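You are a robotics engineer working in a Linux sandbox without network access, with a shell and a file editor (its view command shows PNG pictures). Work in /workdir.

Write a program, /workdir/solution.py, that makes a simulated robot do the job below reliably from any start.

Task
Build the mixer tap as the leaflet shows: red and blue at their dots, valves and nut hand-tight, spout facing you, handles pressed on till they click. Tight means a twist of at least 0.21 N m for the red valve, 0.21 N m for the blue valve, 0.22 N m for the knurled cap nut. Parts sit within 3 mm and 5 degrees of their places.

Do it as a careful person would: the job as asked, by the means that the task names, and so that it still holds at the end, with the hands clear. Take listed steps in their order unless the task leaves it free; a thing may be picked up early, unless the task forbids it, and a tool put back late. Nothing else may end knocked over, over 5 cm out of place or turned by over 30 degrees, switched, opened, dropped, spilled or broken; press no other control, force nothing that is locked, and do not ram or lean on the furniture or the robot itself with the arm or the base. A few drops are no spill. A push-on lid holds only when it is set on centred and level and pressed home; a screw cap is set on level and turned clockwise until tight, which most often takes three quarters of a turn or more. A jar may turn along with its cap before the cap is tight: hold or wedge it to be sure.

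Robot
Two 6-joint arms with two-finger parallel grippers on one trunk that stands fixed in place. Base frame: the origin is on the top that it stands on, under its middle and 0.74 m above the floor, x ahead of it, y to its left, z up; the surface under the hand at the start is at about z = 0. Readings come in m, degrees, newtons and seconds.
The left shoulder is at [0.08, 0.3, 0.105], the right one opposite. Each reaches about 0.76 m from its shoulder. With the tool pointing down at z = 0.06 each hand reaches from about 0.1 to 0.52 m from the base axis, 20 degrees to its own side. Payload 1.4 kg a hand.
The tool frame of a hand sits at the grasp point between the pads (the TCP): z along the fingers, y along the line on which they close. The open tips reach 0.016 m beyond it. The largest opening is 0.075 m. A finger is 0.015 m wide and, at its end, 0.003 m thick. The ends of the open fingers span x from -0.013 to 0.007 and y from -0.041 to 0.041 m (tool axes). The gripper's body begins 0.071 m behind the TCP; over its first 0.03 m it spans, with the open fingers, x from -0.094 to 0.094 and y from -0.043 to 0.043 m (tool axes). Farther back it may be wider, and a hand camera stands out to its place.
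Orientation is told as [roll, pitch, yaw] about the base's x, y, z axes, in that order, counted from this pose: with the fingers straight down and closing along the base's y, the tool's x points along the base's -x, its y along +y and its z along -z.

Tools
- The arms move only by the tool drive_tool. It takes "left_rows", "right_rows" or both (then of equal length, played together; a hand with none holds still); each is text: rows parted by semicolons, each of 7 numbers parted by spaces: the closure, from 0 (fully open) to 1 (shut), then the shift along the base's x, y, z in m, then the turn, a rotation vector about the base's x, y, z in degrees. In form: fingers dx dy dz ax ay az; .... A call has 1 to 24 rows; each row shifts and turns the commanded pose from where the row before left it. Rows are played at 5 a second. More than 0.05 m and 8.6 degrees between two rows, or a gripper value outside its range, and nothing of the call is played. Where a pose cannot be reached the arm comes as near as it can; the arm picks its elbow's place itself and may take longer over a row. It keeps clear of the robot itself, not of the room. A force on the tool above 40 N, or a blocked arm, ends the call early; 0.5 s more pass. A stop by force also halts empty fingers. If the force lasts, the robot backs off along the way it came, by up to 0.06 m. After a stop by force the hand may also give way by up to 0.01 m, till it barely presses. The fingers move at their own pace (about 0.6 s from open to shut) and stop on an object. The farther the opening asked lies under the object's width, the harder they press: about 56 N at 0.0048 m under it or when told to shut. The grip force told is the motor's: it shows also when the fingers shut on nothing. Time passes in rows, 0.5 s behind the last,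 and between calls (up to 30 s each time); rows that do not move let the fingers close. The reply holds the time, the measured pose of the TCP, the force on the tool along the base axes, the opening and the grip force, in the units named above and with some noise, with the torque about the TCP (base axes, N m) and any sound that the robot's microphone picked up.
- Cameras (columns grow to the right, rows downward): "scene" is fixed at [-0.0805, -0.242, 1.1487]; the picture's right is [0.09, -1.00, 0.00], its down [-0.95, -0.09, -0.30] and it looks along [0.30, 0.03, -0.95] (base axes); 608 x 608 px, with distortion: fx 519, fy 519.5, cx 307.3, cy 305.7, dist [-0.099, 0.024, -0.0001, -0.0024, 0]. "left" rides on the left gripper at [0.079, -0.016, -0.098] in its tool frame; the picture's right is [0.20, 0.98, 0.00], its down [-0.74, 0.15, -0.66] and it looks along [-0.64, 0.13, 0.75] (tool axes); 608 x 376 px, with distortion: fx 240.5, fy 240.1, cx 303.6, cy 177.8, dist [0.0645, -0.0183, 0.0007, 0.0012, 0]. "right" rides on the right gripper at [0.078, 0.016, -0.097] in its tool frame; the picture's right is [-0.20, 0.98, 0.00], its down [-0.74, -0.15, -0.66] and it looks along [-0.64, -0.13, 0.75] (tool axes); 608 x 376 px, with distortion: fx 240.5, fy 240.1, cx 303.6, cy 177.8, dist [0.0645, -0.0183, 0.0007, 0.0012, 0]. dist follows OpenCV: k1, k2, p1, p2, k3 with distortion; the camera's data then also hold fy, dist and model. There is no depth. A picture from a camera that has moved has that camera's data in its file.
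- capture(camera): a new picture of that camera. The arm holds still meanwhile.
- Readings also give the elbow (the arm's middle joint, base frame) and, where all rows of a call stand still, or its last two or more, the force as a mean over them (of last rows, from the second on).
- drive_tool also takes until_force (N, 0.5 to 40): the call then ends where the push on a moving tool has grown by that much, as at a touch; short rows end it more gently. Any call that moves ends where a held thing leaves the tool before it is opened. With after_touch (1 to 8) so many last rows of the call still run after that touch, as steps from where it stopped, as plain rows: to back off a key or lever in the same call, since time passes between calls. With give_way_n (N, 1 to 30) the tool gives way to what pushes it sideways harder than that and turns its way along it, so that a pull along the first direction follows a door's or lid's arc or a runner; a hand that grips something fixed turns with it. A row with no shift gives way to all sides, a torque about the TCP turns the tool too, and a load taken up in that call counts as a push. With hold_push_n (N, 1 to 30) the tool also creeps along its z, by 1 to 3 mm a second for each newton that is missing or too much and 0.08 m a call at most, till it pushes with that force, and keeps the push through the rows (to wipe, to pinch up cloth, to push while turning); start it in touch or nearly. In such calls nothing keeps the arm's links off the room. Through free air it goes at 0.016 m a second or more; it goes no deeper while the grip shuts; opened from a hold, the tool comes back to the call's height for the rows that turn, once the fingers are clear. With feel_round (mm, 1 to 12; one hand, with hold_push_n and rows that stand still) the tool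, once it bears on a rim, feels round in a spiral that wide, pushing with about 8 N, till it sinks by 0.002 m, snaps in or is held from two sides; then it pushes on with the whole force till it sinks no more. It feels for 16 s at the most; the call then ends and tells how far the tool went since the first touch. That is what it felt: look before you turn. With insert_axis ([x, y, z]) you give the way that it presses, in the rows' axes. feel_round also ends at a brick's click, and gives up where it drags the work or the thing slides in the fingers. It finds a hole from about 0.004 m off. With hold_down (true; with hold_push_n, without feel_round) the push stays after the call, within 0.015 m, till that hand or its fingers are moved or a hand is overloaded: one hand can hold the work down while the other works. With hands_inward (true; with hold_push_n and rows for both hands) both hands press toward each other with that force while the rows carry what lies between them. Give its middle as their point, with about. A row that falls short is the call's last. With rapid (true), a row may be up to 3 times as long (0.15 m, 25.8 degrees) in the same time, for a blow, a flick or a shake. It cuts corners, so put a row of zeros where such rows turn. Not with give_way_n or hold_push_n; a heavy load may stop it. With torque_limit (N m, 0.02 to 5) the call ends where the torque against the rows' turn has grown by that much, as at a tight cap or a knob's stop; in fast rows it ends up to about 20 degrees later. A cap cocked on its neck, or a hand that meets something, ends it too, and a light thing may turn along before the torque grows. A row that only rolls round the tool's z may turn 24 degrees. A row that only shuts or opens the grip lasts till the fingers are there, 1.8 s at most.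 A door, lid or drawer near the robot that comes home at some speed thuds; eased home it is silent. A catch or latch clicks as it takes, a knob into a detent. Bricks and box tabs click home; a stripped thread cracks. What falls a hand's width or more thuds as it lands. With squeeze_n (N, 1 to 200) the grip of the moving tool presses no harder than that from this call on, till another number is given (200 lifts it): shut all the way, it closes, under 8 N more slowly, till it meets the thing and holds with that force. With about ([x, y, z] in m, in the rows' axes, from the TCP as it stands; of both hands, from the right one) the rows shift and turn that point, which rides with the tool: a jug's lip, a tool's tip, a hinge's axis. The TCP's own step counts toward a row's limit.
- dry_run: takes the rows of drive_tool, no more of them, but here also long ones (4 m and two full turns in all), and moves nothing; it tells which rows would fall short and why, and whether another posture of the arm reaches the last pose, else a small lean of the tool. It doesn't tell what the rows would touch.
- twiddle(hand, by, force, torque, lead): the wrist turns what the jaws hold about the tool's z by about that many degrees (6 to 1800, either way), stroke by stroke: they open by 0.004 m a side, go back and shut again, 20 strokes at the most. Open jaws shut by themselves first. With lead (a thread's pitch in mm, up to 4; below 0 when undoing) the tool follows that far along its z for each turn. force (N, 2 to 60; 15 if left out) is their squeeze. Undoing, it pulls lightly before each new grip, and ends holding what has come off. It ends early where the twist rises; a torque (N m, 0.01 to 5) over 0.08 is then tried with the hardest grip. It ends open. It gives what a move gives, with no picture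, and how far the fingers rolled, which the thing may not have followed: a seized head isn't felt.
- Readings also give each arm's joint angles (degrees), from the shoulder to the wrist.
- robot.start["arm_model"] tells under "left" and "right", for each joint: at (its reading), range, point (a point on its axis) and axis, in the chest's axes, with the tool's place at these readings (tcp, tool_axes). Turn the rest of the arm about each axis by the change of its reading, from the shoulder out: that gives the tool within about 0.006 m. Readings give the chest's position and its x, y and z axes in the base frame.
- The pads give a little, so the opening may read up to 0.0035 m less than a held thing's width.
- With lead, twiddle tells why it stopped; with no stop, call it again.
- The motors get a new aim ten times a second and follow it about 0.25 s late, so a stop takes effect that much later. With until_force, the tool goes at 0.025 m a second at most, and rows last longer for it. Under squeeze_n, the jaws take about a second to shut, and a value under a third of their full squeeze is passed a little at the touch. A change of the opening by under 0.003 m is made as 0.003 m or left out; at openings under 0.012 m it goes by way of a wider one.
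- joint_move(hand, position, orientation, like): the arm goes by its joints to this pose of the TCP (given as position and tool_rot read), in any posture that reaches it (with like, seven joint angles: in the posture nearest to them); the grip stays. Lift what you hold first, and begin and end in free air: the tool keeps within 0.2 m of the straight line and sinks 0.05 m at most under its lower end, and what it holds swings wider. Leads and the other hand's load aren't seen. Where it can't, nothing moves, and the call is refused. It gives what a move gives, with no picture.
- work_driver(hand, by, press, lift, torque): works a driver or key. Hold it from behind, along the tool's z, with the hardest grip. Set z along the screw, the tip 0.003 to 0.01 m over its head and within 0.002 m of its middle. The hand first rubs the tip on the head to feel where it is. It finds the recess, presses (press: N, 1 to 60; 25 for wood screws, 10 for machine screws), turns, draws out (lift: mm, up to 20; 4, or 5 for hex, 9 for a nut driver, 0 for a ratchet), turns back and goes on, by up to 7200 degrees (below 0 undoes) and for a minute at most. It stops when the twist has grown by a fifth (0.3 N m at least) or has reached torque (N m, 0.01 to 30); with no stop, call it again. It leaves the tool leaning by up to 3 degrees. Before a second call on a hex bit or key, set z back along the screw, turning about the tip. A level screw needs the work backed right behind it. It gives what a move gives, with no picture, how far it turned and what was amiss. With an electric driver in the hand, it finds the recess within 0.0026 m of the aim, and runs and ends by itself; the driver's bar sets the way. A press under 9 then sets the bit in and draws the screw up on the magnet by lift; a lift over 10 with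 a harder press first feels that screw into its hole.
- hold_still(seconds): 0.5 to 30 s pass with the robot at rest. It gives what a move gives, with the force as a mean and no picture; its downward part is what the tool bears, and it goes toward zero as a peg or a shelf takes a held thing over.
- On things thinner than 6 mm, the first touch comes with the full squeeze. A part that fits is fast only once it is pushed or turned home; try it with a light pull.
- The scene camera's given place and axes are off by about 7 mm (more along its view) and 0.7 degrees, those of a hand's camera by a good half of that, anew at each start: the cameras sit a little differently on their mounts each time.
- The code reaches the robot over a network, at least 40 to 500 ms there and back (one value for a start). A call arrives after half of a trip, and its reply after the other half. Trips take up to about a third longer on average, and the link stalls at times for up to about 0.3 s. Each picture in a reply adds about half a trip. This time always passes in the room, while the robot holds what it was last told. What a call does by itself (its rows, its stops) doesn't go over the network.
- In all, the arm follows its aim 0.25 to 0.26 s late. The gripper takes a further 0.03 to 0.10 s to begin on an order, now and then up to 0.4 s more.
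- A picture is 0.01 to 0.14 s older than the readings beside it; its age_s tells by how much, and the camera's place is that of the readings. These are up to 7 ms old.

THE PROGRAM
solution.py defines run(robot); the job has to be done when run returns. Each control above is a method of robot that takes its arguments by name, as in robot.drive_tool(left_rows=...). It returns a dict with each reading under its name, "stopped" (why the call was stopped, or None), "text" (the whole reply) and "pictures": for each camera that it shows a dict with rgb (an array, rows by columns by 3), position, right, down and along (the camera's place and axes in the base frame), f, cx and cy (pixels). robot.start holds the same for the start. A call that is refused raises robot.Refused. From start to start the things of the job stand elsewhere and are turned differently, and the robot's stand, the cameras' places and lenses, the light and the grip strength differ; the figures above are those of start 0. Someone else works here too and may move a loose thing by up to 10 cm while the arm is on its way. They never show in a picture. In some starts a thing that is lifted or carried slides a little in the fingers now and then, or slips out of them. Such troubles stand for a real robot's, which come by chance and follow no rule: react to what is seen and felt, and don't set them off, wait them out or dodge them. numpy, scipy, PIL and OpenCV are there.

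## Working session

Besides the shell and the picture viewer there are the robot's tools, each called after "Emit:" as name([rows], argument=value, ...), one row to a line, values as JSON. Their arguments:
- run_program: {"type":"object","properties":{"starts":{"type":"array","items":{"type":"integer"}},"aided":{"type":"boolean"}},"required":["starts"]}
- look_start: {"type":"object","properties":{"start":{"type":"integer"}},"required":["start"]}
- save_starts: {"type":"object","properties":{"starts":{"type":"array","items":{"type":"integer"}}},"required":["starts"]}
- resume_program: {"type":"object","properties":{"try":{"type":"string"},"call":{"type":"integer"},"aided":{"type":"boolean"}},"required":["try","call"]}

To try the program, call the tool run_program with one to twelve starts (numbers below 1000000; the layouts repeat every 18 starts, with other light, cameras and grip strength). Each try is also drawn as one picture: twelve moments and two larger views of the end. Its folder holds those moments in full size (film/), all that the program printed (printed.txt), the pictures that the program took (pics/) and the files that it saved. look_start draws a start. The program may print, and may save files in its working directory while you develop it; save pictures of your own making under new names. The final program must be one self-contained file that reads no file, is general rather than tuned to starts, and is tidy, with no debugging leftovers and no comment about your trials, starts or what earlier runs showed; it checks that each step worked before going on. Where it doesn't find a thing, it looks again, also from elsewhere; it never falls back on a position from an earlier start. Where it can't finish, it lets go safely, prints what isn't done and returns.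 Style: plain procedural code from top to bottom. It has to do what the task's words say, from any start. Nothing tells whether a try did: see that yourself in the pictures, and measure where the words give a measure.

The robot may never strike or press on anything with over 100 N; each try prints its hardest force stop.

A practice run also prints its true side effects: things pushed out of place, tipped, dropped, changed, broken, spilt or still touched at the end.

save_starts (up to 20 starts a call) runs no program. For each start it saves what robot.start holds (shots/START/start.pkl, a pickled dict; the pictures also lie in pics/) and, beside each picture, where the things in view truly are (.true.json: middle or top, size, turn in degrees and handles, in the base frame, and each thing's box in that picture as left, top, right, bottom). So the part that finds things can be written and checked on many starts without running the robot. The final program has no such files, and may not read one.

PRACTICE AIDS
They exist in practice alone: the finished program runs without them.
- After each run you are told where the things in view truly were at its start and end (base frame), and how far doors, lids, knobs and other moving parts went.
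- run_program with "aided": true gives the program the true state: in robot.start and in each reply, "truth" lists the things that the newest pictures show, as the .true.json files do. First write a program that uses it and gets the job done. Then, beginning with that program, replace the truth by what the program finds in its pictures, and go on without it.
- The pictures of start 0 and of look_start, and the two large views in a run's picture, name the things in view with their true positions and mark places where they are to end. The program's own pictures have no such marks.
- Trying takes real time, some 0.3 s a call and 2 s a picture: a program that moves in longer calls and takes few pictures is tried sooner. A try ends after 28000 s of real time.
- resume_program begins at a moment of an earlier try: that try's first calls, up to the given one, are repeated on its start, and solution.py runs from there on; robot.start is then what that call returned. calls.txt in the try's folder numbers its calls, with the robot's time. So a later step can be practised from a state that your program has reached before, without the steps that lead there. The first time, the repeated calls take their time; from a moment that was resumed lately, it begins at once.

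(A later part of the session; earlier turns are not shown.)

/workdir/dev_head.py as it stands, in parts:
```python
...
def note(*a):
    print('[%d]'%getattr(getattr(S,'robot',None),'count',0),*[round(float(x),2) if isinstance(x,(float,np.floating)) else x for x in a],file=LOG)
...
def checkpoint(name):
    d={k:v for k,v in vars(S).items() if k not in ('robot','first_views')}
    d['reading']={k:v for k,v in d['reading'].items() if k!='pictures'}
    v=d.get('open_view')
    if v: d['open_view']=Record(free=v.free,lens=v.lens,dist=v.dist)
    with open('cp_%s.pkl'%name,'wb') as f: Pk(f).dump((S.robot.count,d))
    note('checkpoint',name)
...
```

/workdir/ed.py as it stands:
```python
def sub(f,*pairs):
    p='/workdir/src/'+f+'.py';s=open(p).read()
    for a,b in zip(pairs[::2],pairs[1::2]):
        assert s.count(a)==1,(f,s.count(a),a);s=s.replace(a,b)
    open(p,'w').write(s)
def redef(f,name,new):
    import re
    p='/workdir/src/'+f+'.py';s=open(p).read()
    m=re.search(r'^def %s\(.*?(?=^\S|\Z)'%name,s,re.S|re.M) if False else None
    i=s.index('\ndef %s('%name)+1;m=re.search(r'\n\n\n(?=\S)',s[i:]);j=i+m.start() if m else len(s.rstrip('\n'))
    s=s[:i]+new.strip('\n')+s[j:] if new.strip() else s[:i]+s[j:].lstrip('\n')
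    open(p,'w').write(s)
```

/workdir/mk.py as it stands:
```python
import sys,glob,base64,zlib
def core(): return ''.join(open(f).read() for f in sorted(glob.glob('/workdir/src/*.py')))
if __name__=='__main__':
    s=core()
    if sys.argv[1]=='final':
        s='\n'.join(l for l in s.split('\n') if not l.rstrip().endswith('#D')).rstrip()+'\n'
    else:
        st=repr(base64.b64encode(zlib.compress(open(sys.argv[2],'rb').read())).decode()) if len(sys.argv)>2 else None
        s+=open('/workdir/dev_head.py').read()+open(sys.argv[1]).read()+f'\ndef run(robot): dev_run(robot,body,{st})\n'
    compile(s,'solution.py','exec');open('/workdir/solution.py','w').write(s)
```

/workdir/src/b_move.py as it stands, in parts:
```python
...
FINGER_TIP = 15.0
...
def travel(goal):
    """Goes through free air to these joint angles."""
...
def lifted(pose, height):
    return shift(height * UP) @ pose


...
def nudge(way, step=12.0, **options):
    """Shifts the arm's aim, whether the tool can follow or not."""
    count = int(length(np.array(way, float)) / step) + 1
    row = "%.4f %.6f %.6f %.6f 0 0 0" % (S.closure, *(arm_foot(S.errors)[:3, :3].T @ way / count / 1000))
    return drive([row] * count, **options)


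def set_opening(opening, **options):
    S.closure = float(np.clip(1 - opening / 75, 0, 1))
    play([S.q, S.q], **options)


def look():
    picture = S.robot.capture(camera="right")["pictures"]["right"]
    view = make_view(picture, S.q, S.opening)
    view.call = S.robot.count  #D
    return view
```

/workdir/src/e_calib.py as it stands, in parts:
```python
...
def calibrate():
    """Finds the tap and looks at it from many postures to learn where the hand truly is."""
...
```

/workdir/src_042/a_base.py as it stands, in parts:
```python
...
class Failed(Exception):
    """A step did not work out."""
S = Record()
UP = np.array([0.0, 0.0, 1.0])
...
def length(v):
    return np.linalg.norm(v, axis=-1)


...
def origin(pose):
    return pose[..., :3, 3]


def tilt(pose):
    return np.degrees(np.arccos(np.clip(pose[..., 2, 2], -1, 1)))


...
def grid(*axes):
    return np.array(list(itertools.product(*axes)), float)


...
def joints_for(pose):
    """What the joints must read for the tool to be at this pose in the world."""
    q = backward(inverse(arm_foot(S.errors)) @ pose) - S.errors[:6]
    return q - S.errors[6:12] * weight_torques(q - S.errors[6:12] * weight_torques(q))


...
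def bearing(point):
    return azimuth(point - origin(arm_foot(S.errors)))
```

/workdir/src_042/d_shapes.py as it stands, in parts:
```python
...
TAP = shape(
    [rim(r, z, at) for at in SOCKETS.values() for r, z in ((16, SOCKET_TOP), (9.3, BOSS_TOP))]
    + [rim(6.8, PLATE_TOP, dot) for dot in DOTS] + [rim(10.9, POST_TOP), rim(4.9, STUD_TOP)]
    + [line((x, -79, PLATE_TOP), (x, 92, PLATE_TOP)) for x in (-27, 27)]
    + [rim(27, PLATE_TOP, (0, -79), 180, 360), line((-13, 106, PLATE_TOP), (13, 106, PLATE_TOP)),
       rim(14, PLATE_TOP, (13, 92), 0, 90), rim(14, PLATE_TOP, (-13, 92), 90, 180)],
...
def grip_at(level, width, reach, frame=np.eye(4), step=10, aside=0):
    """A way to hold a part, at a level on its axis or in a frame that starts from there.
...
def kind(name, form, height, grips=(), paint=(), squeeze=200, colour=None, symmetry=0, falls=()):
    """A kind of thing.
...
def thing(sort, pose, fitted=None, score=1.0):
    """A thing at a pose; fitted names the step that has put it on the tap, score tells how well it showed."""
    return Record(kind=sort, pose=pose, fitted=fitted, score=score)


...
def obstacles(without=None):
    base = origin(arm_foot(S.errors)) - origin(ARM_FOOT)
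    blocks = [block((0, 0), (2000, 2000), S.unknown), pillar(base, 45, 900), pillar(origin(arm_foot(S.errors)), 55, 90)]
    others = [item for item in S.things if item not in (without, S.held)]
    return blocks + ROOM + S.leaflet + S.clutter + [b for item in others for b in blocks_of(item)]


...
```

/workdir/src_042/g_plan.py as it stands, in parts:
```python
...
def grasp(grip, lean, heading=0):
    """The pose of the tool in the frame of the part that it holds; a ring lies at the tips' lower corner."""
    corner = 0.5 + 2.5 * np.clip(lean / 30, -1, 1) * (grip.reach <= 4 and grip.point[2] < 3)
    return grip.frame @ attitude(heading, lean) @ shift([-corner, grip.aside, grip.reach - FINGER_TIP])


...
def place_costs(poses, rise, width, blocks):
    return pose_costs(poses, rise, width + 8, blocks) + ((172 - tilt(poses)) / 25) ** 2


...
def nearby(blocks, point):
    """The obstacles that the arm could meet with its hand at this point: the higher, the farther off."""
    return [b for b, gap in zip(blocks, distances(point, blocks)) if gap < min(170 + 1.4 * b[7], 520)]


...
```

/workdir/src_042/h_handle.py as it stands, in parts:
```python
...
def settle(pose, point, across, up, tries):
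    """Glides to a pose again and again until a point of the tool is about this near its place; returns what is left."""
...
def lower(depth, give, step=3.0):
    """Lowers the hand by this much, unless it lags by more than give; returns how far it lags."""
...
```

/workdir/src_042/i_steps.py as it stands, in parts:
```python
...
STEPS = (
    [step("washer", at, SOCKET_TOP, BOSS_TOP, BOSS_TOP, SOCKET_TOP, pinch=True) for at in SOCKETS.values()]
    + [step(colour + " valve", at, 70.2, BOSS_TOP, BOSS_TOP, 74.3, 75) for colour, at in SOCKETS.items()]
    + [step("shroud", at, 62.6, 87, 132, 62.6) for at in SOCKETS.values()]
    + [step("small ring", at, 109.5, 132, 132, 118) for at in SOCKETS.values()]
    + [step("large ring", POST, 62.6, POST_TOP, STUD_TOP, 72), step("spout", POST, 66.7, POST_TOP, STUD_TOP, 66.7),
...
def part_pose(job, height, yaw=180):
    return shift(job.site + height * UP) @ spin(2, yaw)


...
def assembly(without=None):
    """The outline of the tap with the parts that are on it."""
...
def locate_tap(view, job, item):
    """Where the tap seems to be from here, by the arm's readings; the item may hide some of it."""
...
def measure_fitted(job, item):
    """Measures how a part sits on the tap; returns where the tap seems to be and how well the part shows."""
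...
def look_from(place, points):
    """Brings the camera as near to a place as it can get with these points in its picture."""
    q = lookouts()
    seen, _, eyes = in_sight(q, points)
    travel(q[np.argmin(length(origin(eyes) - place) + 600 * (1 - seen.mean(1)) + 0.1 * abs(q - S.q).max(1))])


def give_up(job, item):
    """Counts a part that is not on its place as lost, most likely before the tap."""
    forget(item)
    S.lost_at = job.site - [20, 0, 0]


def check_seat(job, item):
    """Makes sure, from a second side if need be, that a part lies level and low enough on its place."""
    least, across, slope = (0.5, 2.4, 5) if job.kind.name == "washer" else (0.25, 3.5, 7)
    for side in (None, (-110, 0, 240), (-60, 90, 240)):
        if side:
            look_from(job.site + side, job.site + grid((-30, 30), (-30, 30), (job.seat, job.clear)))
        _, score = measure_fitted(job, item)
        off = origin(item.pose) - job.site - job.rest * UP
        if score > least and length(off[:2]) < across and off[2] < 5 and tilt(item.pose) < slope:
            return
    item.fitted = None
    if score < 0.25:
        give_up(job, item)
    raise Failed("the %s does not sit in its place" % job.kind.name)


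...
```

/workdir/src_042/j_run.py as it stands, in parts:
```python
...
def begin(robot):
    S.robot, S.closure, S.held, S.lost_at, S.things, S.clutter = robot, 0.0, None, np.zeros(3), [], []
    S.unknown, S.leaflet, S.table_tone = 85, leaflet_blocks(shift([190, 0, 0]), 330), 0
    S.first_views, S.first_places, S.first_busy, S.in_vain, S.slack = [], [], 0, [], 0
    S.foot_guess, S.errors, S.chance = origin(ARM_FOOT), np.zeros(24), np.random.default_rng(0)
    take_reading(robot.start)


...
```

View /workdir/v/a.png

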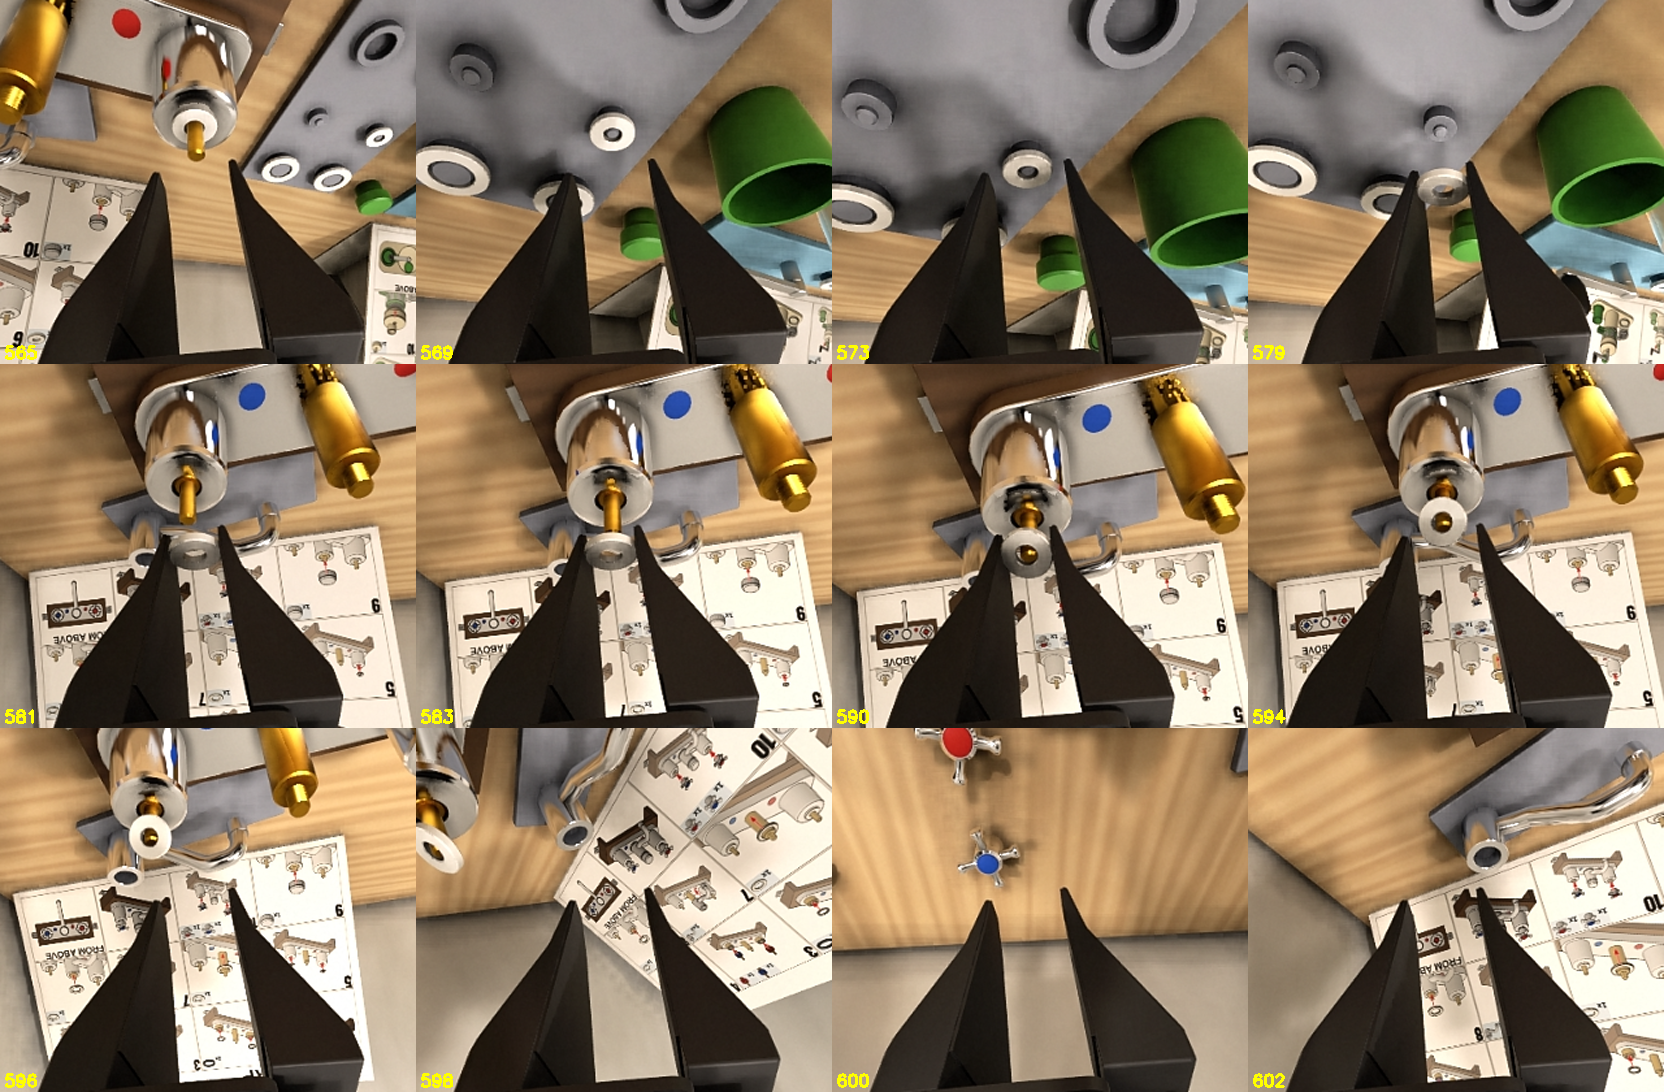

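```bash
cd /workdir; grep -n -A5 "def grip_at" src/*.py; grep -n "small ring\|large ring" src/d_shapes.py; python - <<'E'
from ed import *
redef('i_steps','check_seat','''def look_at_seat(job, item):
    """Tells whether a part lies level and low enough on its place, seen from up to three sides, and whether it shows."""
    least, across, slope = (0.5, 2.4, 5) if job.kind.name == "washer" else (0.25, 3.5, 7)
    for side in (None, (-110, 0, 240), (-60, 90, 240)):
        if side:
            look_from(job.site + side, job.site + grid((-30, 30), (-30, 30), (job.seat, job.clear)))
        _, score = measure_fitted(job, item)
        off = origin(item.pose) - job.site - job.rest * UP
        if score > least and length(off[:2]) < across and off[2] < 5 and tilt(item.pose) < slope:
            return True, True
    return False, score >= 0.25


def strip_down(job, item):
    """Draws the fingers down both sides of a pin, which frees a ring that hangs askew on it."""
    gap, rise = 2 * job.kind.radii[0] + 4, job.clear + 8 - job.seat
    grip, headings = grip_at(job.kind.height, gap, -2), bearing(job.site) + np.arange(-90, 91, 30)
    poses = np.concatenate([part_pose(job, job.seat, headings) @ grasp(grip, lean) for lean in (0, 8, -8, 16)])
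    costs = place_costs(poses, rise + 8, gap, nearby(obstacles(item), job.site))
    note("strip", gap, costs.min(), joints_for(poses[costs.argmin()]))  #D
    if np.isfinite(costs.min()):
        set_opening(gap)
        travel(joints_for(lifted(poses[costs.argmin()], rise + 8)))
        settle(lifted(locate_tap(look(), job, item) @ poses[costs.argmin()], rise), FINGER_TIP * UP, 0.7, 2, 6)
        nudge((rise + lower(rise, 12)) * UP)
        set_opening(job.kind.grips[0].width + 12)


def check_seat(job, item):
    """Makes sure that a part lies in its place."""
    seated, shows = look_at_seat(job, item)
    if not seated and job.kind.height < 6 and not job.pinch and not (shows and tilt(item.pose) > 45):
        strip_down(job, item)
        seated, shows = look_at_seat(job, item)
    if not seated:
        item.fitted = None
        if not shows:
            give_up(job, item)
        raise Failed("the %s does not sit in its place" % job.kind.name)
''')
sub('i_steps','"""Tells whether a part lies level and low enough on its place, seen from up to three sides, and whether it shows."""','"""Tells whether a part lies level and low on its place, seen from up to three sides, and whether it shows."""')
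E
cat > t18.py <<'E'
def body(robot):
    global TAP
    begin(robot)
    S.things=[thing(j.kind,part_pose(j,j.seat),j) for j in STEPS[:8]]
    plain=TAP;TAP=assembly(S.things[7]);set_opening(75);calibrate();TAP=plain;S.unknown=50;S.table_tone=np.array([.3,-.4,5]);checkpoint('cal')
    item=S.things[7];S.table_tone=np.median(np.stack([(lambda l:[l[0]-l[1],l[2]-l[1],l[1]])(np.log(p+6.)) for p in [np.array([205,160,105.])]]),0)
    look_from(STEPS[7].site+(-110,0,240),STEPS[7].site+grid((-30,30),(-30,30),(110,132)))
    check_seat(STEPS[7],item);print('seated');look()
E
python mk.py t18.py
```

```text
src/d_shapes.py:31:def grip_at(level, width, reach, frame=np.eye(4), step=10, aside=0):
src/d_shapes.py-32-    """A way to hold a part, at a level on its axis or in a frame that starts from there.
src/d_shapes.py-33-
src/d_shapes.py-34-    The fingers shut along y, turned about z by steps; their tips reach so far past the origin,
src/d_shapes.py-35-    and the middle between them lies so far aside of it.
src/d_shapes.py-36-    """
80:    kind("large ring", flat_ring(19, 11.5, 0.25, 3.75), 4, [grip_at(2, 37.5, 4), grip_at(2, 37.5, 0)],
82:    kind("small ring", flat_ring(11.05, 4.55, 0.25, 3.75), 4, [grip_at(2, 21.5, 5.5), grip_at(2, 21.5, 0)],
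```

Emit:
resume_program(try="042_start311", call=549, aided=true)

```text
start 311: the program ran to its end; ended at 932 s after 32 calls; force stops 0; side effects: none; picture: runs/043_start311/film.png
truly, at the start (base frame, m): black sealing washer middle [0.258, 0.022, 0.021], turned -90.0 degrees; valve shroud middle [0.278, -0.28, 0.023], turned -153.0 degrees; small white ring middle [0.393, 0.022, 0.02], turned -90.0 degrees; large white ring middle [0.458, 0.022, 0.02], turned -90.0 degrees; black sealing washer middle [0.258, -0.042, 0.021], turned -90.0 degrees; valve shroud middle [0.189, -0.559, 0.023], turned -125.0 degrees; small white ring middle [0.393, -0.042, 0.02], turned -90.0 degrees; large white ring middle [0.458, -0.042, 0.02], turned -90.0 degrees; swivel spout middle [0.464, -0.339, 0.045], turned -171.0 degrees; red valve middle [0.313, 0.07, 0.016], turned 91.0 degrees; red-capped handle middle [0.261, -0.403, 0.014], turned 79.0 degrees; blue valve middle [0.362, -0.097, 0.016], turned -20.0 degrees; blue-capped handle middle [0.268, -0.483, 0.014], turned 106.0 degrees; knurled cap nut middle [0.113, -0.495, 0.011], turned -124.0 degrees; juicer stand middle [0.348, 0.375, 0.058], turned -90.0 degrees; white thrust washer middle [0.478, 0.34, 0.02], turned -90.0 degrees
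truly, at the end (base frame, m): valve shroud middle [0.348, -0.174, 0.086], turned -132.0 degrees; small white ring middle [0.346, -0.326, 0.13], turned -114.0 degrees; large white ring middle [0.458, 0.022, 0.02], turned -90.0 degrees; valve shroud middle [0.348, -0.326, 0.086], turned -36.0 degrees; small white ring middle [0.348, -0.174, 0.112], turned -100.0 degrees; large white ring middle [0.458, -0.042, 0.02], turned -90.0 degrees; swivel spout middle [0.464, -0.339, 0.045], turned -171.0 degrees; red valve middle [0.348, -0.174, 0.101], turned 125.0 degrees; red-capped handle middle [0.261, -0.403, 0.014], turned 79.0 degrees; blue valve middle [0.348, -0.326, 0.101], turned -123.0 degrees; blue-capped handle middle [0.268, -0.483, 0.014], turned 106.0 degrees; knurled cap nut middle [0.113, -0.495, 0.011], turned -124.0 degrees; juicer stand middle [0.348, 0.375, 0.058], turned -90.0 degrees; grey spout rest middle [0.463, -0.33, 0.023], turned -81.0 degrees; white thrust washer middle [0.478, 0.34, 0.02], turned -90.0 degrees; orange sealing ring middle [0.478, 0.415, 0.02], turned -90.0 degrees
Traceback (most recent call last):
  File "solution.py", line 2418, in dev_run
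    try: body(spy)
         ~~~~^^^^^
  File "solution.py", line 2450, in body
    check_seat(STEPS[7],item);print('seated');look()
    ~~~~~~~~~~^^^^^^^^^^^^^^^
  File "solution.py", line 2084, in check_seat
    raise Failed("the %s does not sit in its place" % job.kind.name)
<run_path>.Failed: the small ring does not sit in its place

calls 32 real 108 cpu 4
```

```bash
cd /workdir; tail -22 runs/043_start311/log.txt | cut -c1-200; sed -n 70,92p src/d_shapes.py; sed -n 40,56p src/d_shapes.py; grep -n "^VALVE\|^SHROUD" -A3 src/d_shapes.py
```

```text
 errors [ -0.    -0.57  -0.44  -2.28  -1.77   1.14   0.     0.1    0.25   0.22   1.05   0.    -0.3   -0.91  -0.37 -10.54 -15.82  -0.11  -0.16   0.31  -0.22   1.69  -1.64   0.2 ]
[26] checkpoint cal
[28] tap 0.76 375 [ 0.27 -0.43  0.11 -0.52  0.05 -0.31]
[28] fitted small ring 0.57 0.66 0.94 [ 0.1  -0.75 17.73] tilt 2.96 yaw -179.99
[28]    TRUE [ -2. -76. 130.] est-true [ 2.   -0.73 -0.77] tilt 51 yaw -114.0
[30] tap 0.79 381 [ 0.3  -0.38  0.2  -0.67  0.6  -0.22]
[30] fitted small ring 0.55 0.57 0.82 [ 1.06 -0.97 14.48] tilt 4.32 yaw -179.98
[30]    TRUE [ -2. -76. 130.] est-true [ 2.91 -0.96 -4.03] tilt 51 yaw -114.0
[32] tap 0.77 166 [ 1.53  0.16  0.25  0.83 -2.9  -2.88]
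[32] fitted small ring 0.25 0.51 1.0 [-6.34 -7.51 10.34] tilt 63.7 yaw -134.87
[32]    TRUE [ -2. -76. 130.] est-true [-5.6  -8.79 -9.27] tilt 51 yaw -114.0
[32] Traceback (most recent call last):
  File "solution.py", line 2418, in dev_run
    try: body(spy)
         ~~~~^^^^^
  File "solution.py", line 2450, in body
    check_seat(STEPS[7],item);print('seated');look()
    ~~~~~~~~~~^^^^^^^^^^^^^^^
  File "solution.py", line 2084, in check_seat
    raise Failed("the %s does not sit in its place" % job.kind.name)
<run_path>.Failed: the small ring does not sit in its place

    grip_at(z, 15.5, 5, shift([x, 0, 0]) @ spin(1, slope), 20) for x, z, slope in ((52, 37, 52), (72, 52.7, 52))]
HANDLE_GRIPS = [grip_at(21, 50, 6, step=90)] + [
    grip_at(21, 39.5, 5, spin(2, yaw) @ shift([15, 0, 0]), 180) for yaw in (45, 135, 225, 315)]
SHROUD_GRIPS = [grip_at(30, 44, 9), grip_at(14, 44, 9), grip_at(23, 46.4, -6, spin(0, 90), 180)]
NUT_GRIPS = [grip_at(10, 35, 5.5), grip_at(10, 21, -3, spin(0, 90), 180)]
WALL_GRIPS = [grip_at(2.5, 4.6, 0, aside=aside) for aside in (14.5, -14.5)]
KINDS = {k.name: k for k in [
    *[kind(colour + " valve", VALVE, 62, VALVE_GRIPS,
           [(colour, rim(10, 25)), ("brass", line((0, 0, 46), (0, 0, 60), step=2))], colour=colour)
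      for colour in SOCKETS],
    kind("large ring", flat_ring(19, 11.5, 0.25, 3.75), 4, [grip_at(2, 37.5, 4), grip_at(2, 37.5, 0)],
         [("white", rim(15, 4))], 12),
    kind("small ring", flat_ring(11.05, 4.55, 0.25, 3.75), 4, [grip_at(2, 21.5, 5.5), grip_at(2, 21.5, 0)],
         [("white", rim(8, 4))], 12),
    kind("washer", flat_ring(16.8, 12.25, 0.45, 4.55, False), 5, [grip_at(2.5, 34, 3.5)],
         [("black", rim(14, 5))], 5),
    kind("spout", SPOUT, 48.7, SPOUT_GRIPS, [("plain", rim(14.5, 48.7))], symmetry=1,
         falls=[(slope, roll) for slope in (90, 55, 25) for roll in (84, -84)]),
    *[kind(colour + " handle", HANDLE, 28, HANDLE_GRIPS, [(colour, rim(5, 29))], colour=colour, symmetry=4,
           falls=[(63, 45), (106, 45), (180, 0)]) for colour in SOCKETS],
    kind("shroud", SHROUD, 46.4, SHROUD_GRIPS, [("plain", rim(14, 46))], falls=[(90, 0), (180, 0)]),
    kind("nut", NUT, 22, NUT_GRIPS, [("plain", np.r_[rim(4, 21.5), rim(11, 20.5)])], falls=[(90, 0), (172, 0)])]}


def kind(name, form, height, grips=(), paint=(), squeeze=200, colour=None, symmetry=0, falls=()):
    """A kind of thing.

    Its first grip is the one by which it is fitted.
    A fall is the tilt and the roll at which a part of chrome comes to lie when it topples.
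    """
    top = form.edges[0, 2]
    return Record(name=name, form=form, height=height, grips=grips, squeeze=squeeze, falls=falls,
                  paint=[(shade, points[:, :3]) for shade, points in paint], colour=colour, symmetry=symmetry,
                  middle=np.array([0, 0, height / 2]), least=0.45 if height < 6 else 0.3, top=top,
                  supports=(0, 8 if name == "spout" else 10),
                  radii=np.unique(length(form.edges[abs(form.edges[:, 2] - top) < 0.5, :2]).round(1)))


SPOKES = [bar((a * x, a * y, 21), (b * x, b * y, 21), radius)
          for a, b, radius in ((10, 19, 2.3), (21.5, 24.5, 4.1)) for x, y in ((1, 0), (0, 1), (-1, 0), (0, -1))]
60:VALVE = shape([rim(8.55, 0.4), rim(14.9, 16.2), rim(14.9, 33.1), rim(6.95, 38.3), rim(3.9, 61.2)],
61-              [rod(8.6, 0.4, 16.2), rod(15.1, 16.2, 33.1), rod(6.95, 33.1, 38.3), rod(3.9, 38.3, 61.2)])
62:SHROUD = shape([rim(7.7, 46.4), rim(22, 0), rim(18.6, 0), rim(22, 42.5)], [rod(22, 0, 42.5)],
63-               [rod(20.3, 40, 46.2)], [rim(20.3, 46.2)])
64-SPOUT = shape([rim(17.5, 48.7), rim(11.5, 48.7), rim(17.5, 0), rim(11.5, 0)], [rod(17.5, 0, 48.2)] + TUBE)
65-NUT = shape([rim(15.8, 18.9), rim(17.5, 0), rim(5.5, 0)], [rod(17.5, 0, 14.7)], [rod(15.8, 14, 18.9), rod(6, 18, 22)])
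--
68:VALVE_GRIPS = [grip_at(26, 30, 5), grip_at(8, 17, 5), grip_at(50, 7.5, 4)]
69-SPOUT_GRIPS = [grip_at(34, 35.5, 12), grip_at(39, 35.5, 7)] + [
70-    grip_at(z, 15.5, 5, shift([x, 0, 0]) @ spin(1, slope), 20) for x, z, slope in ((52, 37, 52), (72, 52.7, 52))]
71-HANDLE_GRIPS = [grip_at(21, 50, 6, step=90)] + [
--
73:SHROUD_GRIPS = [grip_at(30, 44, 9), grip_at(14, 44, 9), grip_at(23, 46.4, -6, spin(0, 90), 180)]
74-NUT_GRIPS = [grip_at(10, 35, 5.5), grip_at(10, 21, -3, spin(0, 90), 180)]
75-WALL_GRIPS = [grip_at(2.5, 4.6, 0, aside=aside) for aside in (14.5, -14.5)]
76-KINDS = {k.name: k for k in [
```

```bash
cd /workdir; python - <<'E'
from ed import *
import re
s=open('src/i_steps.py').read()
a=s.index('def look_at_seat');b=s.index('def strip_down');s=s[:a]+s[b:]
open('src/i_steps.py','w').write(s)
redef('i_steps','check_seat','''def check_seat(job, item):
    """Makes sure, from other sides if need be, that a part lies level and low enough on its place."""
    least, across, slope = (0.5, 2.4, 5) if job.kind.name == "washer" else (0.25, 3.5, 7)
    for next_side in ((-110, 0, 240), (-60, 90, 240), None):
        _, score = measure_fitted(job, item)
        off = origin(item.pose) - job.site - job.rest * UP
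        if score > least and length(off[:2]) < across and off[2] < 5 and tilt(item.pose) < slope:
            return
        if next_side:
            leaning = score > 0.4 and tilt(item.pose) > 45
            if job.kind.height < 6 and not job.pinch and not leaning:
                strip_down(job, item)
            look_from(job.site + next_side, job.site + grid((-30, 30), (-30, 30), (job.seat, job.clear)))
    item.fitted = None
    if score < 0.25:
        give_up(job, item)
    raise Failed("the %s does not sit in its place" % job.kind.name)
''')
E
python mk.py t18.py
```

```text
(no output)
```

Emit:
resume_program(try="042_start311", call=549, aided=true)

```text
start 311: the program ran to its end; ended at 955 s after 52 calls; force stops 0; side effects: none; picture: runs/044_start311/film.png
truly, at the start (base frame, m): black sealing washer middle [0.258, 0.022, 0.021], turned -90.0 degrees; valve shroud middle [0.278, -0.28, 0.023], turned -153.0 degrees; small white ring middle [0.393, 0.022, 0.02], turned -90.0 degrees; large white ring middle [0.458, 0.022, 0.02], turned -90.0 degrees; black sealing washer middle [0.258, -0.042, 0.021], turned -90.0 degrees; valve shroud middle [0.189, -0.559, 0.023], turned -125.0 degrees; small white ring middle [0.393, -0.042, 0.02], turned -90.0 degrees; large white ring middle [0.458, -0.042, 0.02], turned -90.0 degrees; swivel spout middle [0.464, -0.339, 0.045], turned -171.0 degrees; red valve middle [0.313, 0.07, 0.016], turned 91.0 degrees; red-capped handle middle [0.261, -0.403, 0.014], turned 79.0 degrees; blue valve middle [0.362, -0.097, 0.016], turned -20.0 degrees; blue-capped handle middle [0.268, -0.483, 0.014], turned 106.0 degrees; knurled cap nut middle [0.113, -0.495, 0.011], turned -124.0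 degrees; juicer stand middle [0.348, 0.375, 0.058], turned -90.0 degrees; white thrust washer middle [0.478, 0.34, 0.02], turned -90.0 degrees
truly, at the end (base frame, m): valve shroud middle [0.348, -0.174, 0.086], turned -132.0 degrees; small white ring middle [0.347, -0.326, 0.112], turned -137.0 degrees; large white ring middle [0.458, 0.022, 0.02], turned -90.0 degrees; valve shroud middle [0.348, -0.326, 0.086], turned -36.0 degrees; small white ring middle [0.348, -0.174, 0.112], turned -100.0 degrees; large white ring middle [0.458, -0.042, 0.02], turned -90.0 degrees; swivel spout middle [0.464, -0.339, 0.045], turned -171.0 degrees; red valve middle [0.348, -0.174, 0.101], turned 125.0 degrees; red-capped handle middle [0.261, -0.403, 0.014], turned 79.0 degrees; blue valve middle [0.348, -0.326, 0.101], turned -123.0 degrees; blue-capped handle middle [0.268, -0.483, 0.014], turned 106.0 degrees; knurled cap nut middle [0.113, -0.495, 0.011], turned -124.0 degrees; juicer stand middle [0.348, 0.375, 0.058], turned -90.0 degrees; grey spout rest middle [0.463, -0.33, 0.023], turned -81.0 degrees; white thrust washer middle [0.478, 0.34, 0.02], turned -90.0 degrees; orange sealing ring middle [0.478, 0.415, 0.02], turned -90.0 degrees
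seated
calls 52 real 144 cpu 4
```

```bash
cd /workdir; tail -32 runs/044_start311/log.txt | cut -c1-160
```

```text
[25] tap 0.84 413 [ 0.12  0.01 -0.29  0.02 -1.25  1.46]
[25] misses [ 3.    3.79  3.33  3.65  5.69  2.51  5.82 11.1   7.16  3.15  2.56  5.2 ] 
 errors [ -0.    -0.57  -0.86  -2.06  -1.78   1.07   0.     0.1    0.28   0.09   0.58   0.    -0.1   -0.66  -0.3  -11.06 -15.95  -0.55  -0.19   0.15  -0.28   2.
[25] mount 1.0 180 [-0.09  0.11 -0.29  2.13 -1.35 -0.3 ]
[25] misses [ 3.01  3.79  3.28  3.64  5.68  2.51  5.82 11.12  7.17  3.16  2.57  5.23] 
 errors [ -0.    -0.57  -0.84  -2.07  -1.78   1.08   0.     0.1    0.28   0.09   0.58   0.    -0.1   -0.66  -0.31 -11.06 -15.95  -0.52  -0.19   0.16  -0.29   2.
[25] checkpoint cal
[27] tap 0.76 395 [ 0.33 -0.22  0.06 -0.23 -0.61 -0.61]
[27] fitted small ring 0.54 0.57 0.92 [ 0.16 -0.7  17.77] tilt 1.48 yaw -180.0
[27]    TRUE [ -2. -76. 130.] est-true [ 2.13 -0.74 -0.73] tilt 51 yaw -114.0
[27] strip 13.0 0.87 [ -4.15  -0.22 103.23  63.27  91.73  -1.11]
[30] tap 0.78 392 [ 0.29  0.09  0.02 -0.32 -0.41 -0.46]
[31]   settle [ 0.23 -0.32  2.28] [0.7, 0.8, 0.7]
[32]   settle [ 0.84 -0.33  0.18] [2.1, 0.6, 1.5]
[33]   settle [-0.01  0.61 -1.87] [0.3, -0.6, 0.8]
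[34]   lower 3.0 3.85 [0.7, 0.2, 1.0]
[35]   lower 6.0 6.56 [0.2, 1.0, 1.4]
[36]   lower 9.0 7.83 [1.3, 0.0, 2.2]
[37]   lower 12.0 8.05 [1.0, 1.3, 3.5]
[38]   lower 15.0 8.36 [1.8, 1.7, 4.4]
[39]   lower 18.0 8.64 [-0.7, 0.8, 3.2]
[40]   lower 21.0 18.23 [0.4, 0.2, 1.3]
[41]   lower 24.0 22.27 [-0.2, 0.3, 0.3]
[42]   lower 27.0 25.6 [-0.6, -0.1, 0.4]
[43]   lower 30.0 28.2 [1.1, -0.4, 2.2]
[44]   lower 33.0 28.46 [-0.3, -0.4, 4.2]
[45]   lower 35.84 28.61 [0.1, 0.6, 6.7]
[46]   lower 38.53 28.34 [-1.6, 1.1, 5.3]
[47]   lower 41.49 28.4 [-1.0, 1.2, 8.5]
[51] tap 0.76 390 [ 0.24 -0.25  0.03  0.15 -0.44 -0.13]
[51] fitted small ring 0.63 0.9 0.8 [ 0.17 -0.01 -0.75] tilt 1.88 yaw -179.99
[51]    TRUE [ -1. -76. 112.] est-true [ 1.12  0.03 -1.25] tilt 0 yaw -137.0
```

```bash
cd /workdir; python mk.py final; awk 'length>120' solution.py | wc -l; grep -n "note(\|keep(\|truth\|checkpoint\|assist\|traceback\|said(\|open(" solution.py; diff final_042.py solution.py; rm -rf src_045; cp -r src src_045; cp solution.py final_045.py
```

```text
0
2009a2010,2023
> def strip_down(job, item):
>     """Draws the fingers down both sides of a pin, which frees a ring that hangs askew on it."""
>     gap, rise = 2 * job.kind.radii[0] + 4, job.clear + 8 - job.seat
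>     grip, headings = grip_at(job.kind.height, gap, -2), bearing(job.site) + np.arange(-90, 91, 30)
>     poses = np.concatenate([part_pose(job, job.seat, headings) @ grasp(grip, lean) for lean in (0, 8, -8, 16)])
>     costs = place_costs(poses, rise + 8, gap, nearby(obstacles(item), job.site))
>     if np.isfinite(costs.min()):
>         set_opening(gap)
>         travel(joints_for(lifted(poses[costs.argmin()], rise + 8)))
>         settle(lifted(locate_tap(look(), job, item) @ poses[costs.argmin()], rise), FINGER_TIP * UP, 0.7, 2, 6)
>         nudge((rise + lower(rise, 12)) * UP)
>         set_opening(job.kind.grips[0].width + 12)
> 
> 
2011c2025
<     """Makes sure, from a second side if need be, that a part lies level and low enough on its place."""
---
>     """Makes sure, from other sides if need be, that a part lies level and low enough on its place."""
2013,2015c2027
<     for side in (None, (-110, 0, 240), (-60, 90, 240)):
<         if side:
<             look_from(job.site + side, job.site + grid((-30, 30), (-30, 30), (job.seat, job.clear)))
---
>     for next_side in ((-110, 0, 240), (-60, 90, 240), None):
2019a2032,2036
>         if next_side:
>             leaning = score > 0.4 and tilt(item.pose) > 45
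>             if job.kind.height < 6 and not job.pinch and not leaning:
>                 strip_down(job, item)
>             look_from(job.site + next_side, job.site + grid((-30, 30), (-30, 30), (job.seat, job.clear)))
```

Emit:
run_program(starts=[401,403,404,406])

```text
start 401: the program ran to its end; ended at 1242 s after 953 calls; force stops 0; side effects: none; picture: runs/045_start401/film.png
truly, at the start (base frame, m): black sealing washer middle [0.258, 0.022, 0.021], turned -90.0 degrees; valve shroud middle [0.278, -0.28, 0.023], turned -153.0 degrees; small white ring middle [0.393, 0.022, 0.02], turned -90.0 degrees; large white ring middle [0.458, 0.022, 0.02], turned -90.0 degrees; black sealing washer middle [0.258, -0.042, 0.021], turned -90.0 degrees; valve shroud middle [0.189, -0.559, 0.023], turned -125.0 degrees; small white ring middle [0.393, -0.042, 0.02], turned -90.0 degrees; large white ring middle [0.458, -0.042, 0.02], turned -90.0 degrees; swivel spout middle [0.464, -0.339, 0.045], turned -171.0 degrees; red valve middle [0.313, 0.07, 0.016], turned 91.0 degrees; blue valve middle [0.362, -0.097, 0.016], turned -20.0 degrees; blue-capped handle middle [0.268, -0.483, 0.014], turned 106.0 degrees; knurled cap nut middle [0.113, -0.495, 0.011], turned -124.0 degrees; juicer stand middle [0.348, 0.375, 0.058], turned -90.0 degrees; white thrust washer middle [0.478, 0.34, 0.02], turned -90.0 degrees; crank middle [0.478, 0.229, 0.039], turned -90.0 degrees
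truly, at the end (base frame, m): valve shroud middle [0.348, -0.174, 0.086], turned -131.0 degrees; small white ring middle [0.348, -0.327, 0.112], turned -120.0 degrees; large white ring middle [0.349, -0.25, 0.116], turned -128.0 degrees; valve shroud middle [0.348, -0.326, 0.086], turned -36.0 degrees; small white ring middle [0.348, -0.174, 0.112], turned -99.0 degrees; large white ring middle [0.348, -0.25, 0.065], turned -111.0 degrees; swivel spout middle [0.294, -0.249, 0.103], turned -92.0 degrees; red-capped handle middle [0.348, -0.174, 0.128], turned 90.0 degrees; blue-capped handle middle [0.348, -0.326, 0.128], turned -177.0 degrees; knurled cap nut middle [0.348, -0.25, 0.129], turned 15.0 degrees; juicer stand middle [0.348, 0.375, 0.058], turned -90.0 degrees; white thrust washer middle [0.478, 0.34, 0.02], turned -90.0 degrees; orange sealing ring middle [0.478, 0.415, 0.02], turned -90.0 degrees; blue draining board middle [0.478, 0.3, 0.014], turned -90.0 degrees; crank middle [0.478, 0.229, 0.039], turned -90.0 degrees; steel strainer middle [0.238, 0.535, 0.031], turned -90.0 degrees
The tap is built.

start 403: the program ran to its end; ended at 1511 s after 1045 calls; force stops 0; side effects: none; picture: runs/045_start403/film.png
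truly, at the start (base frame, m): black sealing washer middle [0.222, 0.101, 0.021], turned -94.0 degrees; valve shroud middle [0.523, -0.432, 0.023], turned 132.0 degrees; small white ring middle [0.356, 0.091, 0.02], turned -94.0 degrees; large white ring middle [0.421, 0.086, 0.02], turned -94.0 degrees; black sealing washer middle [0.217, 0.037, 0.021], turned -94.0 degrees; valve shroud middle [0.201, -0.251, 0.023], turned 112.0 degrees; small white ring middle [0.352, 0.027, 0.02], turned -94.0 degrees; large white ring middle [0.416, 0.022, 0.02], turned -94.0 degrees; swivel spout middle [0.435, -0.228, 0.045], turned 176.0 degrees; red valve middle [0.28, 0.146, 0.016], turned 179.0 degrees; red-capped handle middle [0.413, -0.376, 0.014], turned 52.0 degrees; blue valve middle [0.292, 0.062, 0.025], turned -27.0 degrees; blue-capped handle middle [0.253, -0.445, 0.014], turned -106.0 degrees; knurled cap nut middle [0.241, -0.368, 0.011], turned 92.0 degrees; clear juice cup middle [0.368, 0.285, 0.026], turned -90.0 degrees; crank middle [0.478, 0.329, 0.039], turned -90.0 degrees
truly, at the end (base frame, m): valve shroud middle [0.348, -0.073, 0.086], turned -180.0 degrees; small white ring middle [0.349, -0.226, 0.112], turned -136.0 degrees; large white ring middle [0.349, -0.15, 0.116], turned -118.0 degrees; valve shroud middle [0.348, -0.227, 0.086], turned 132.0 degrees; small white ring middle [0.348, -0.074, 0.112], turned -134.0 degrees; large white ring middle [0.348, -0.15, 0.065], turned -108.0 degrees; swivel spout middle [0.293, -0.149, 0.103], turned -92.0 degrees; red-capped handle middle [0.348, -0.074, 0.128], turned 91.0 degrees; blue-capped handle middle [0.348, -0.226, 0.128], turned 2.0 degrees; knurled cap nut middle [0.348, -0.15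, 0.129], turned 125.0 degrees; juicer stand middle [0.348, 0.475, 0.058], turned -90.0 degrees; clear juice cup middle [0.368, 0.285, 0.026], turned -90.0 degrees; brown auger middle [0.253, 0.29, 0.048], turned -90.0 degrees; crank middle [0.478, 0.329, 0.039], turned -90.0 degrees; white thrust washer middle [0.478, 0.44, 0.02], turned -90.0 degrees; blue draining board middle [0.478, 0.4, 0.014], turned -90.0 degrees
The tap is built.

start 404: the program ran to its end; ended at 1218 s after 966 calls; force stops 0; side effects: none; picture: runs/045_start404/film.png
truly, at the start (base frame, m): black sealing washer middle [0.258, 0.122, 0.021], turned -90.0 degrees; valve shroud middle [0.187, -0.341, 0.023], turned -73.0 degrees; small white ring middle [0.393, 0.122, 0.02], turned -90.0 degrees; large white ring middle [0.458, 0.122, 0.02], turned -90.0 degrees; black sealing washer middle [0.258, 0.058, 0.021], turned -90.0 degrees; valve shroud middle [0.441, -0.382, 0.023], turned 28.0 degrees; small white ring middle [0.393, 0.058, 0.02], turned -90.0 degrees; large white ring middle [0.458, 0.058, 0.02], turned -90.0 degrees; swivel spout middle [0.448, -0.215, 0.045], turned 174.0 degrees; red valve middle [0.325, 0.122, 0.041], turned -90.0 degrees; red-capped handle middle [0.289, -0.343, 0.014], turned 24.0 degrees; blue valve middle [0.365, -0.004, 0.016], turned 2.0 degrees; blue-capped handle middle [0.288, -0.448, 0.014], turned 27.0 degrees; knurled cap nut middle [0.237, -0.259, 0.011], turned -135.0 degrees; clear juice cup middle [0.368, 0.285, 0.026], turned -90.0 degrees; crank middle [0.478, 0.329, 0.039], turned -90.0 degrees
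truly, at the end (base frame, m): valve shroud middle [0.347, -0.226, 0.086], turned -92.0 degrees; small white ring middle [0.348, -0.226, 0.112], turned -130.0 degrees; large white ring middle [0.348, -0.15, 0.116], turned -117.0 degrees; valve shroud middle [0.348, -0.074, 0.086], turned 78.0 degrees; small white ring middle [0.348, -0.074, 0.112], turned -101.0 degrees; large white ring middle [0.348, -0.15, 0.065], turned -103.0 degrees; swivel spout middle [0.293, -0.148, 0.103], turned -93.0 degrees; red-capped handle middle [0.348, -0.074, 0.128], turned 0.0 degrees; blue-capped handle middle [0.348, -0.226, 0.128], turned 91.0 degrees; knurled cap nut middle [0.348, -0.15, 0.129], turned -122.0 degrees; juicer stand middle [0.348, 0.475, 0.058], turned -90.0 degrees; clear juice cup middle [0.368, 0.285, 0.026], turned -90.0 degrees; brown auger middle [0.253, 0.29, 0.048], turned -90.0 degrees; crank middle [0.478, 0.329, 0.039], turned -90.0 degrees; white thrust washer middle [0.478, 0.44, 0.02], turned -90.0 degrees; blue draining board middle [0.478, 0.4, 0.014], turned -90.0 degrees
The tap is built.

start 406: the program ran to its end; ended at 1745 s after 1036 calls; force stops 0; side effects: none; picture: runs/045_start406/film.png
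truly, at the start (base frame, m): black sealing washer middle [0.258, 0.122, 0.021], turned -90.0 degrees; valve shroud middle [0.338, -0.402, 0.023], turned 112.0 degrees; small white ring middle [0.393, 0.122, 0.02], turned -90.0 degrees; large white ring middle [0.458, 0.122, 0.02], turned -90.0 degrees; black sealing washer middle [0.258, 0.058, 0.021], turned -90.0 degrees; small white ring middle [0.393, 0.058, 0.02], turned -90.0 degrees; large white ring middle [0.458, 0.058, 0.02], turned -90.0 degrees; swivel spout middle [0.451, -0.2, 0.045], turned 174.0 degrees; red valve middle [0.325, 0.122, 0.041], turned -90.0 degrees; red-capped handle middle [0.241, -0.209, 0.014], turned -99.0 degrees; blue valve middle [0.416, -0.017, 0.016], turned -116.0 degrees; blue-capped handle middle [0.436, -0.407, 0.014], turned -138.0 degrees; clear juice cup middle [0.368, 0.285, 0.026], turned -90.0 degrees; crank middle [0.478, 0.329, 0.039], turned -90.0 degrees; green pulp cup middle [0.368, 0.198, 0.026], turned -90.0 degrees; grey spout rest middle [0.451, -0.191, 0.023], turned -96.0 degrees
truly, at the end (base frame, m): valve shroud middle [0.348, -0.074, 0.086], turned 173.0 degrees; small white ring middle [0.348, -0.226, 0.112], turned -130.0 degrees; large white ring middle [0.348, -0.15, 0.116], turned -113.0 degrees; valve shroud middle [0.349, -0.226, 0.086], turned 19.0 degrees; small white ring middle [0.348, -0.074, 0.112], turned -101.0 degrees; large white ring middle [0.348, -0.15, 0.065], turned -113.0 degrees; swivel spout middle [0.294, -0.15, 0.103], turned -91.0 degrees; red-capped handle middle [0.348, -0.074, 0.128], turned -180.0 degrees; blue-capped handle middle [0.348, -0.226, 0.128], turned -89.0 degrees; knurled cap nut middle [0.348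, -0.15, 0.129], turned -35.0 degrees; clear juice cup middle [0.368, 0.285, 0.026], turned -90.0 degrees; juicer stand middle [0.348, 0.475, 0.058], turned -90.0 degrees; brown auger middle [0.253, 0.29, 0.048], turned -90.0 degrees; crank middle [0.478, 0.329, 0.039], turned -90.0 degrees; white thrust washer middle [0.478, 0.44, 0.02], turned -90.0 degrees; blue draining board middle [0.478, 0.4, 0.014], turned -90.0 degrees
Trouble: the shroud can't be taken where it is
Trouble: the nut slipped out of the fingers
Trouble: the arm was stopped on its way
Trouble: the arm was stopped on its way
Trouble: the arm was stopped on its way
The tap is built.
```

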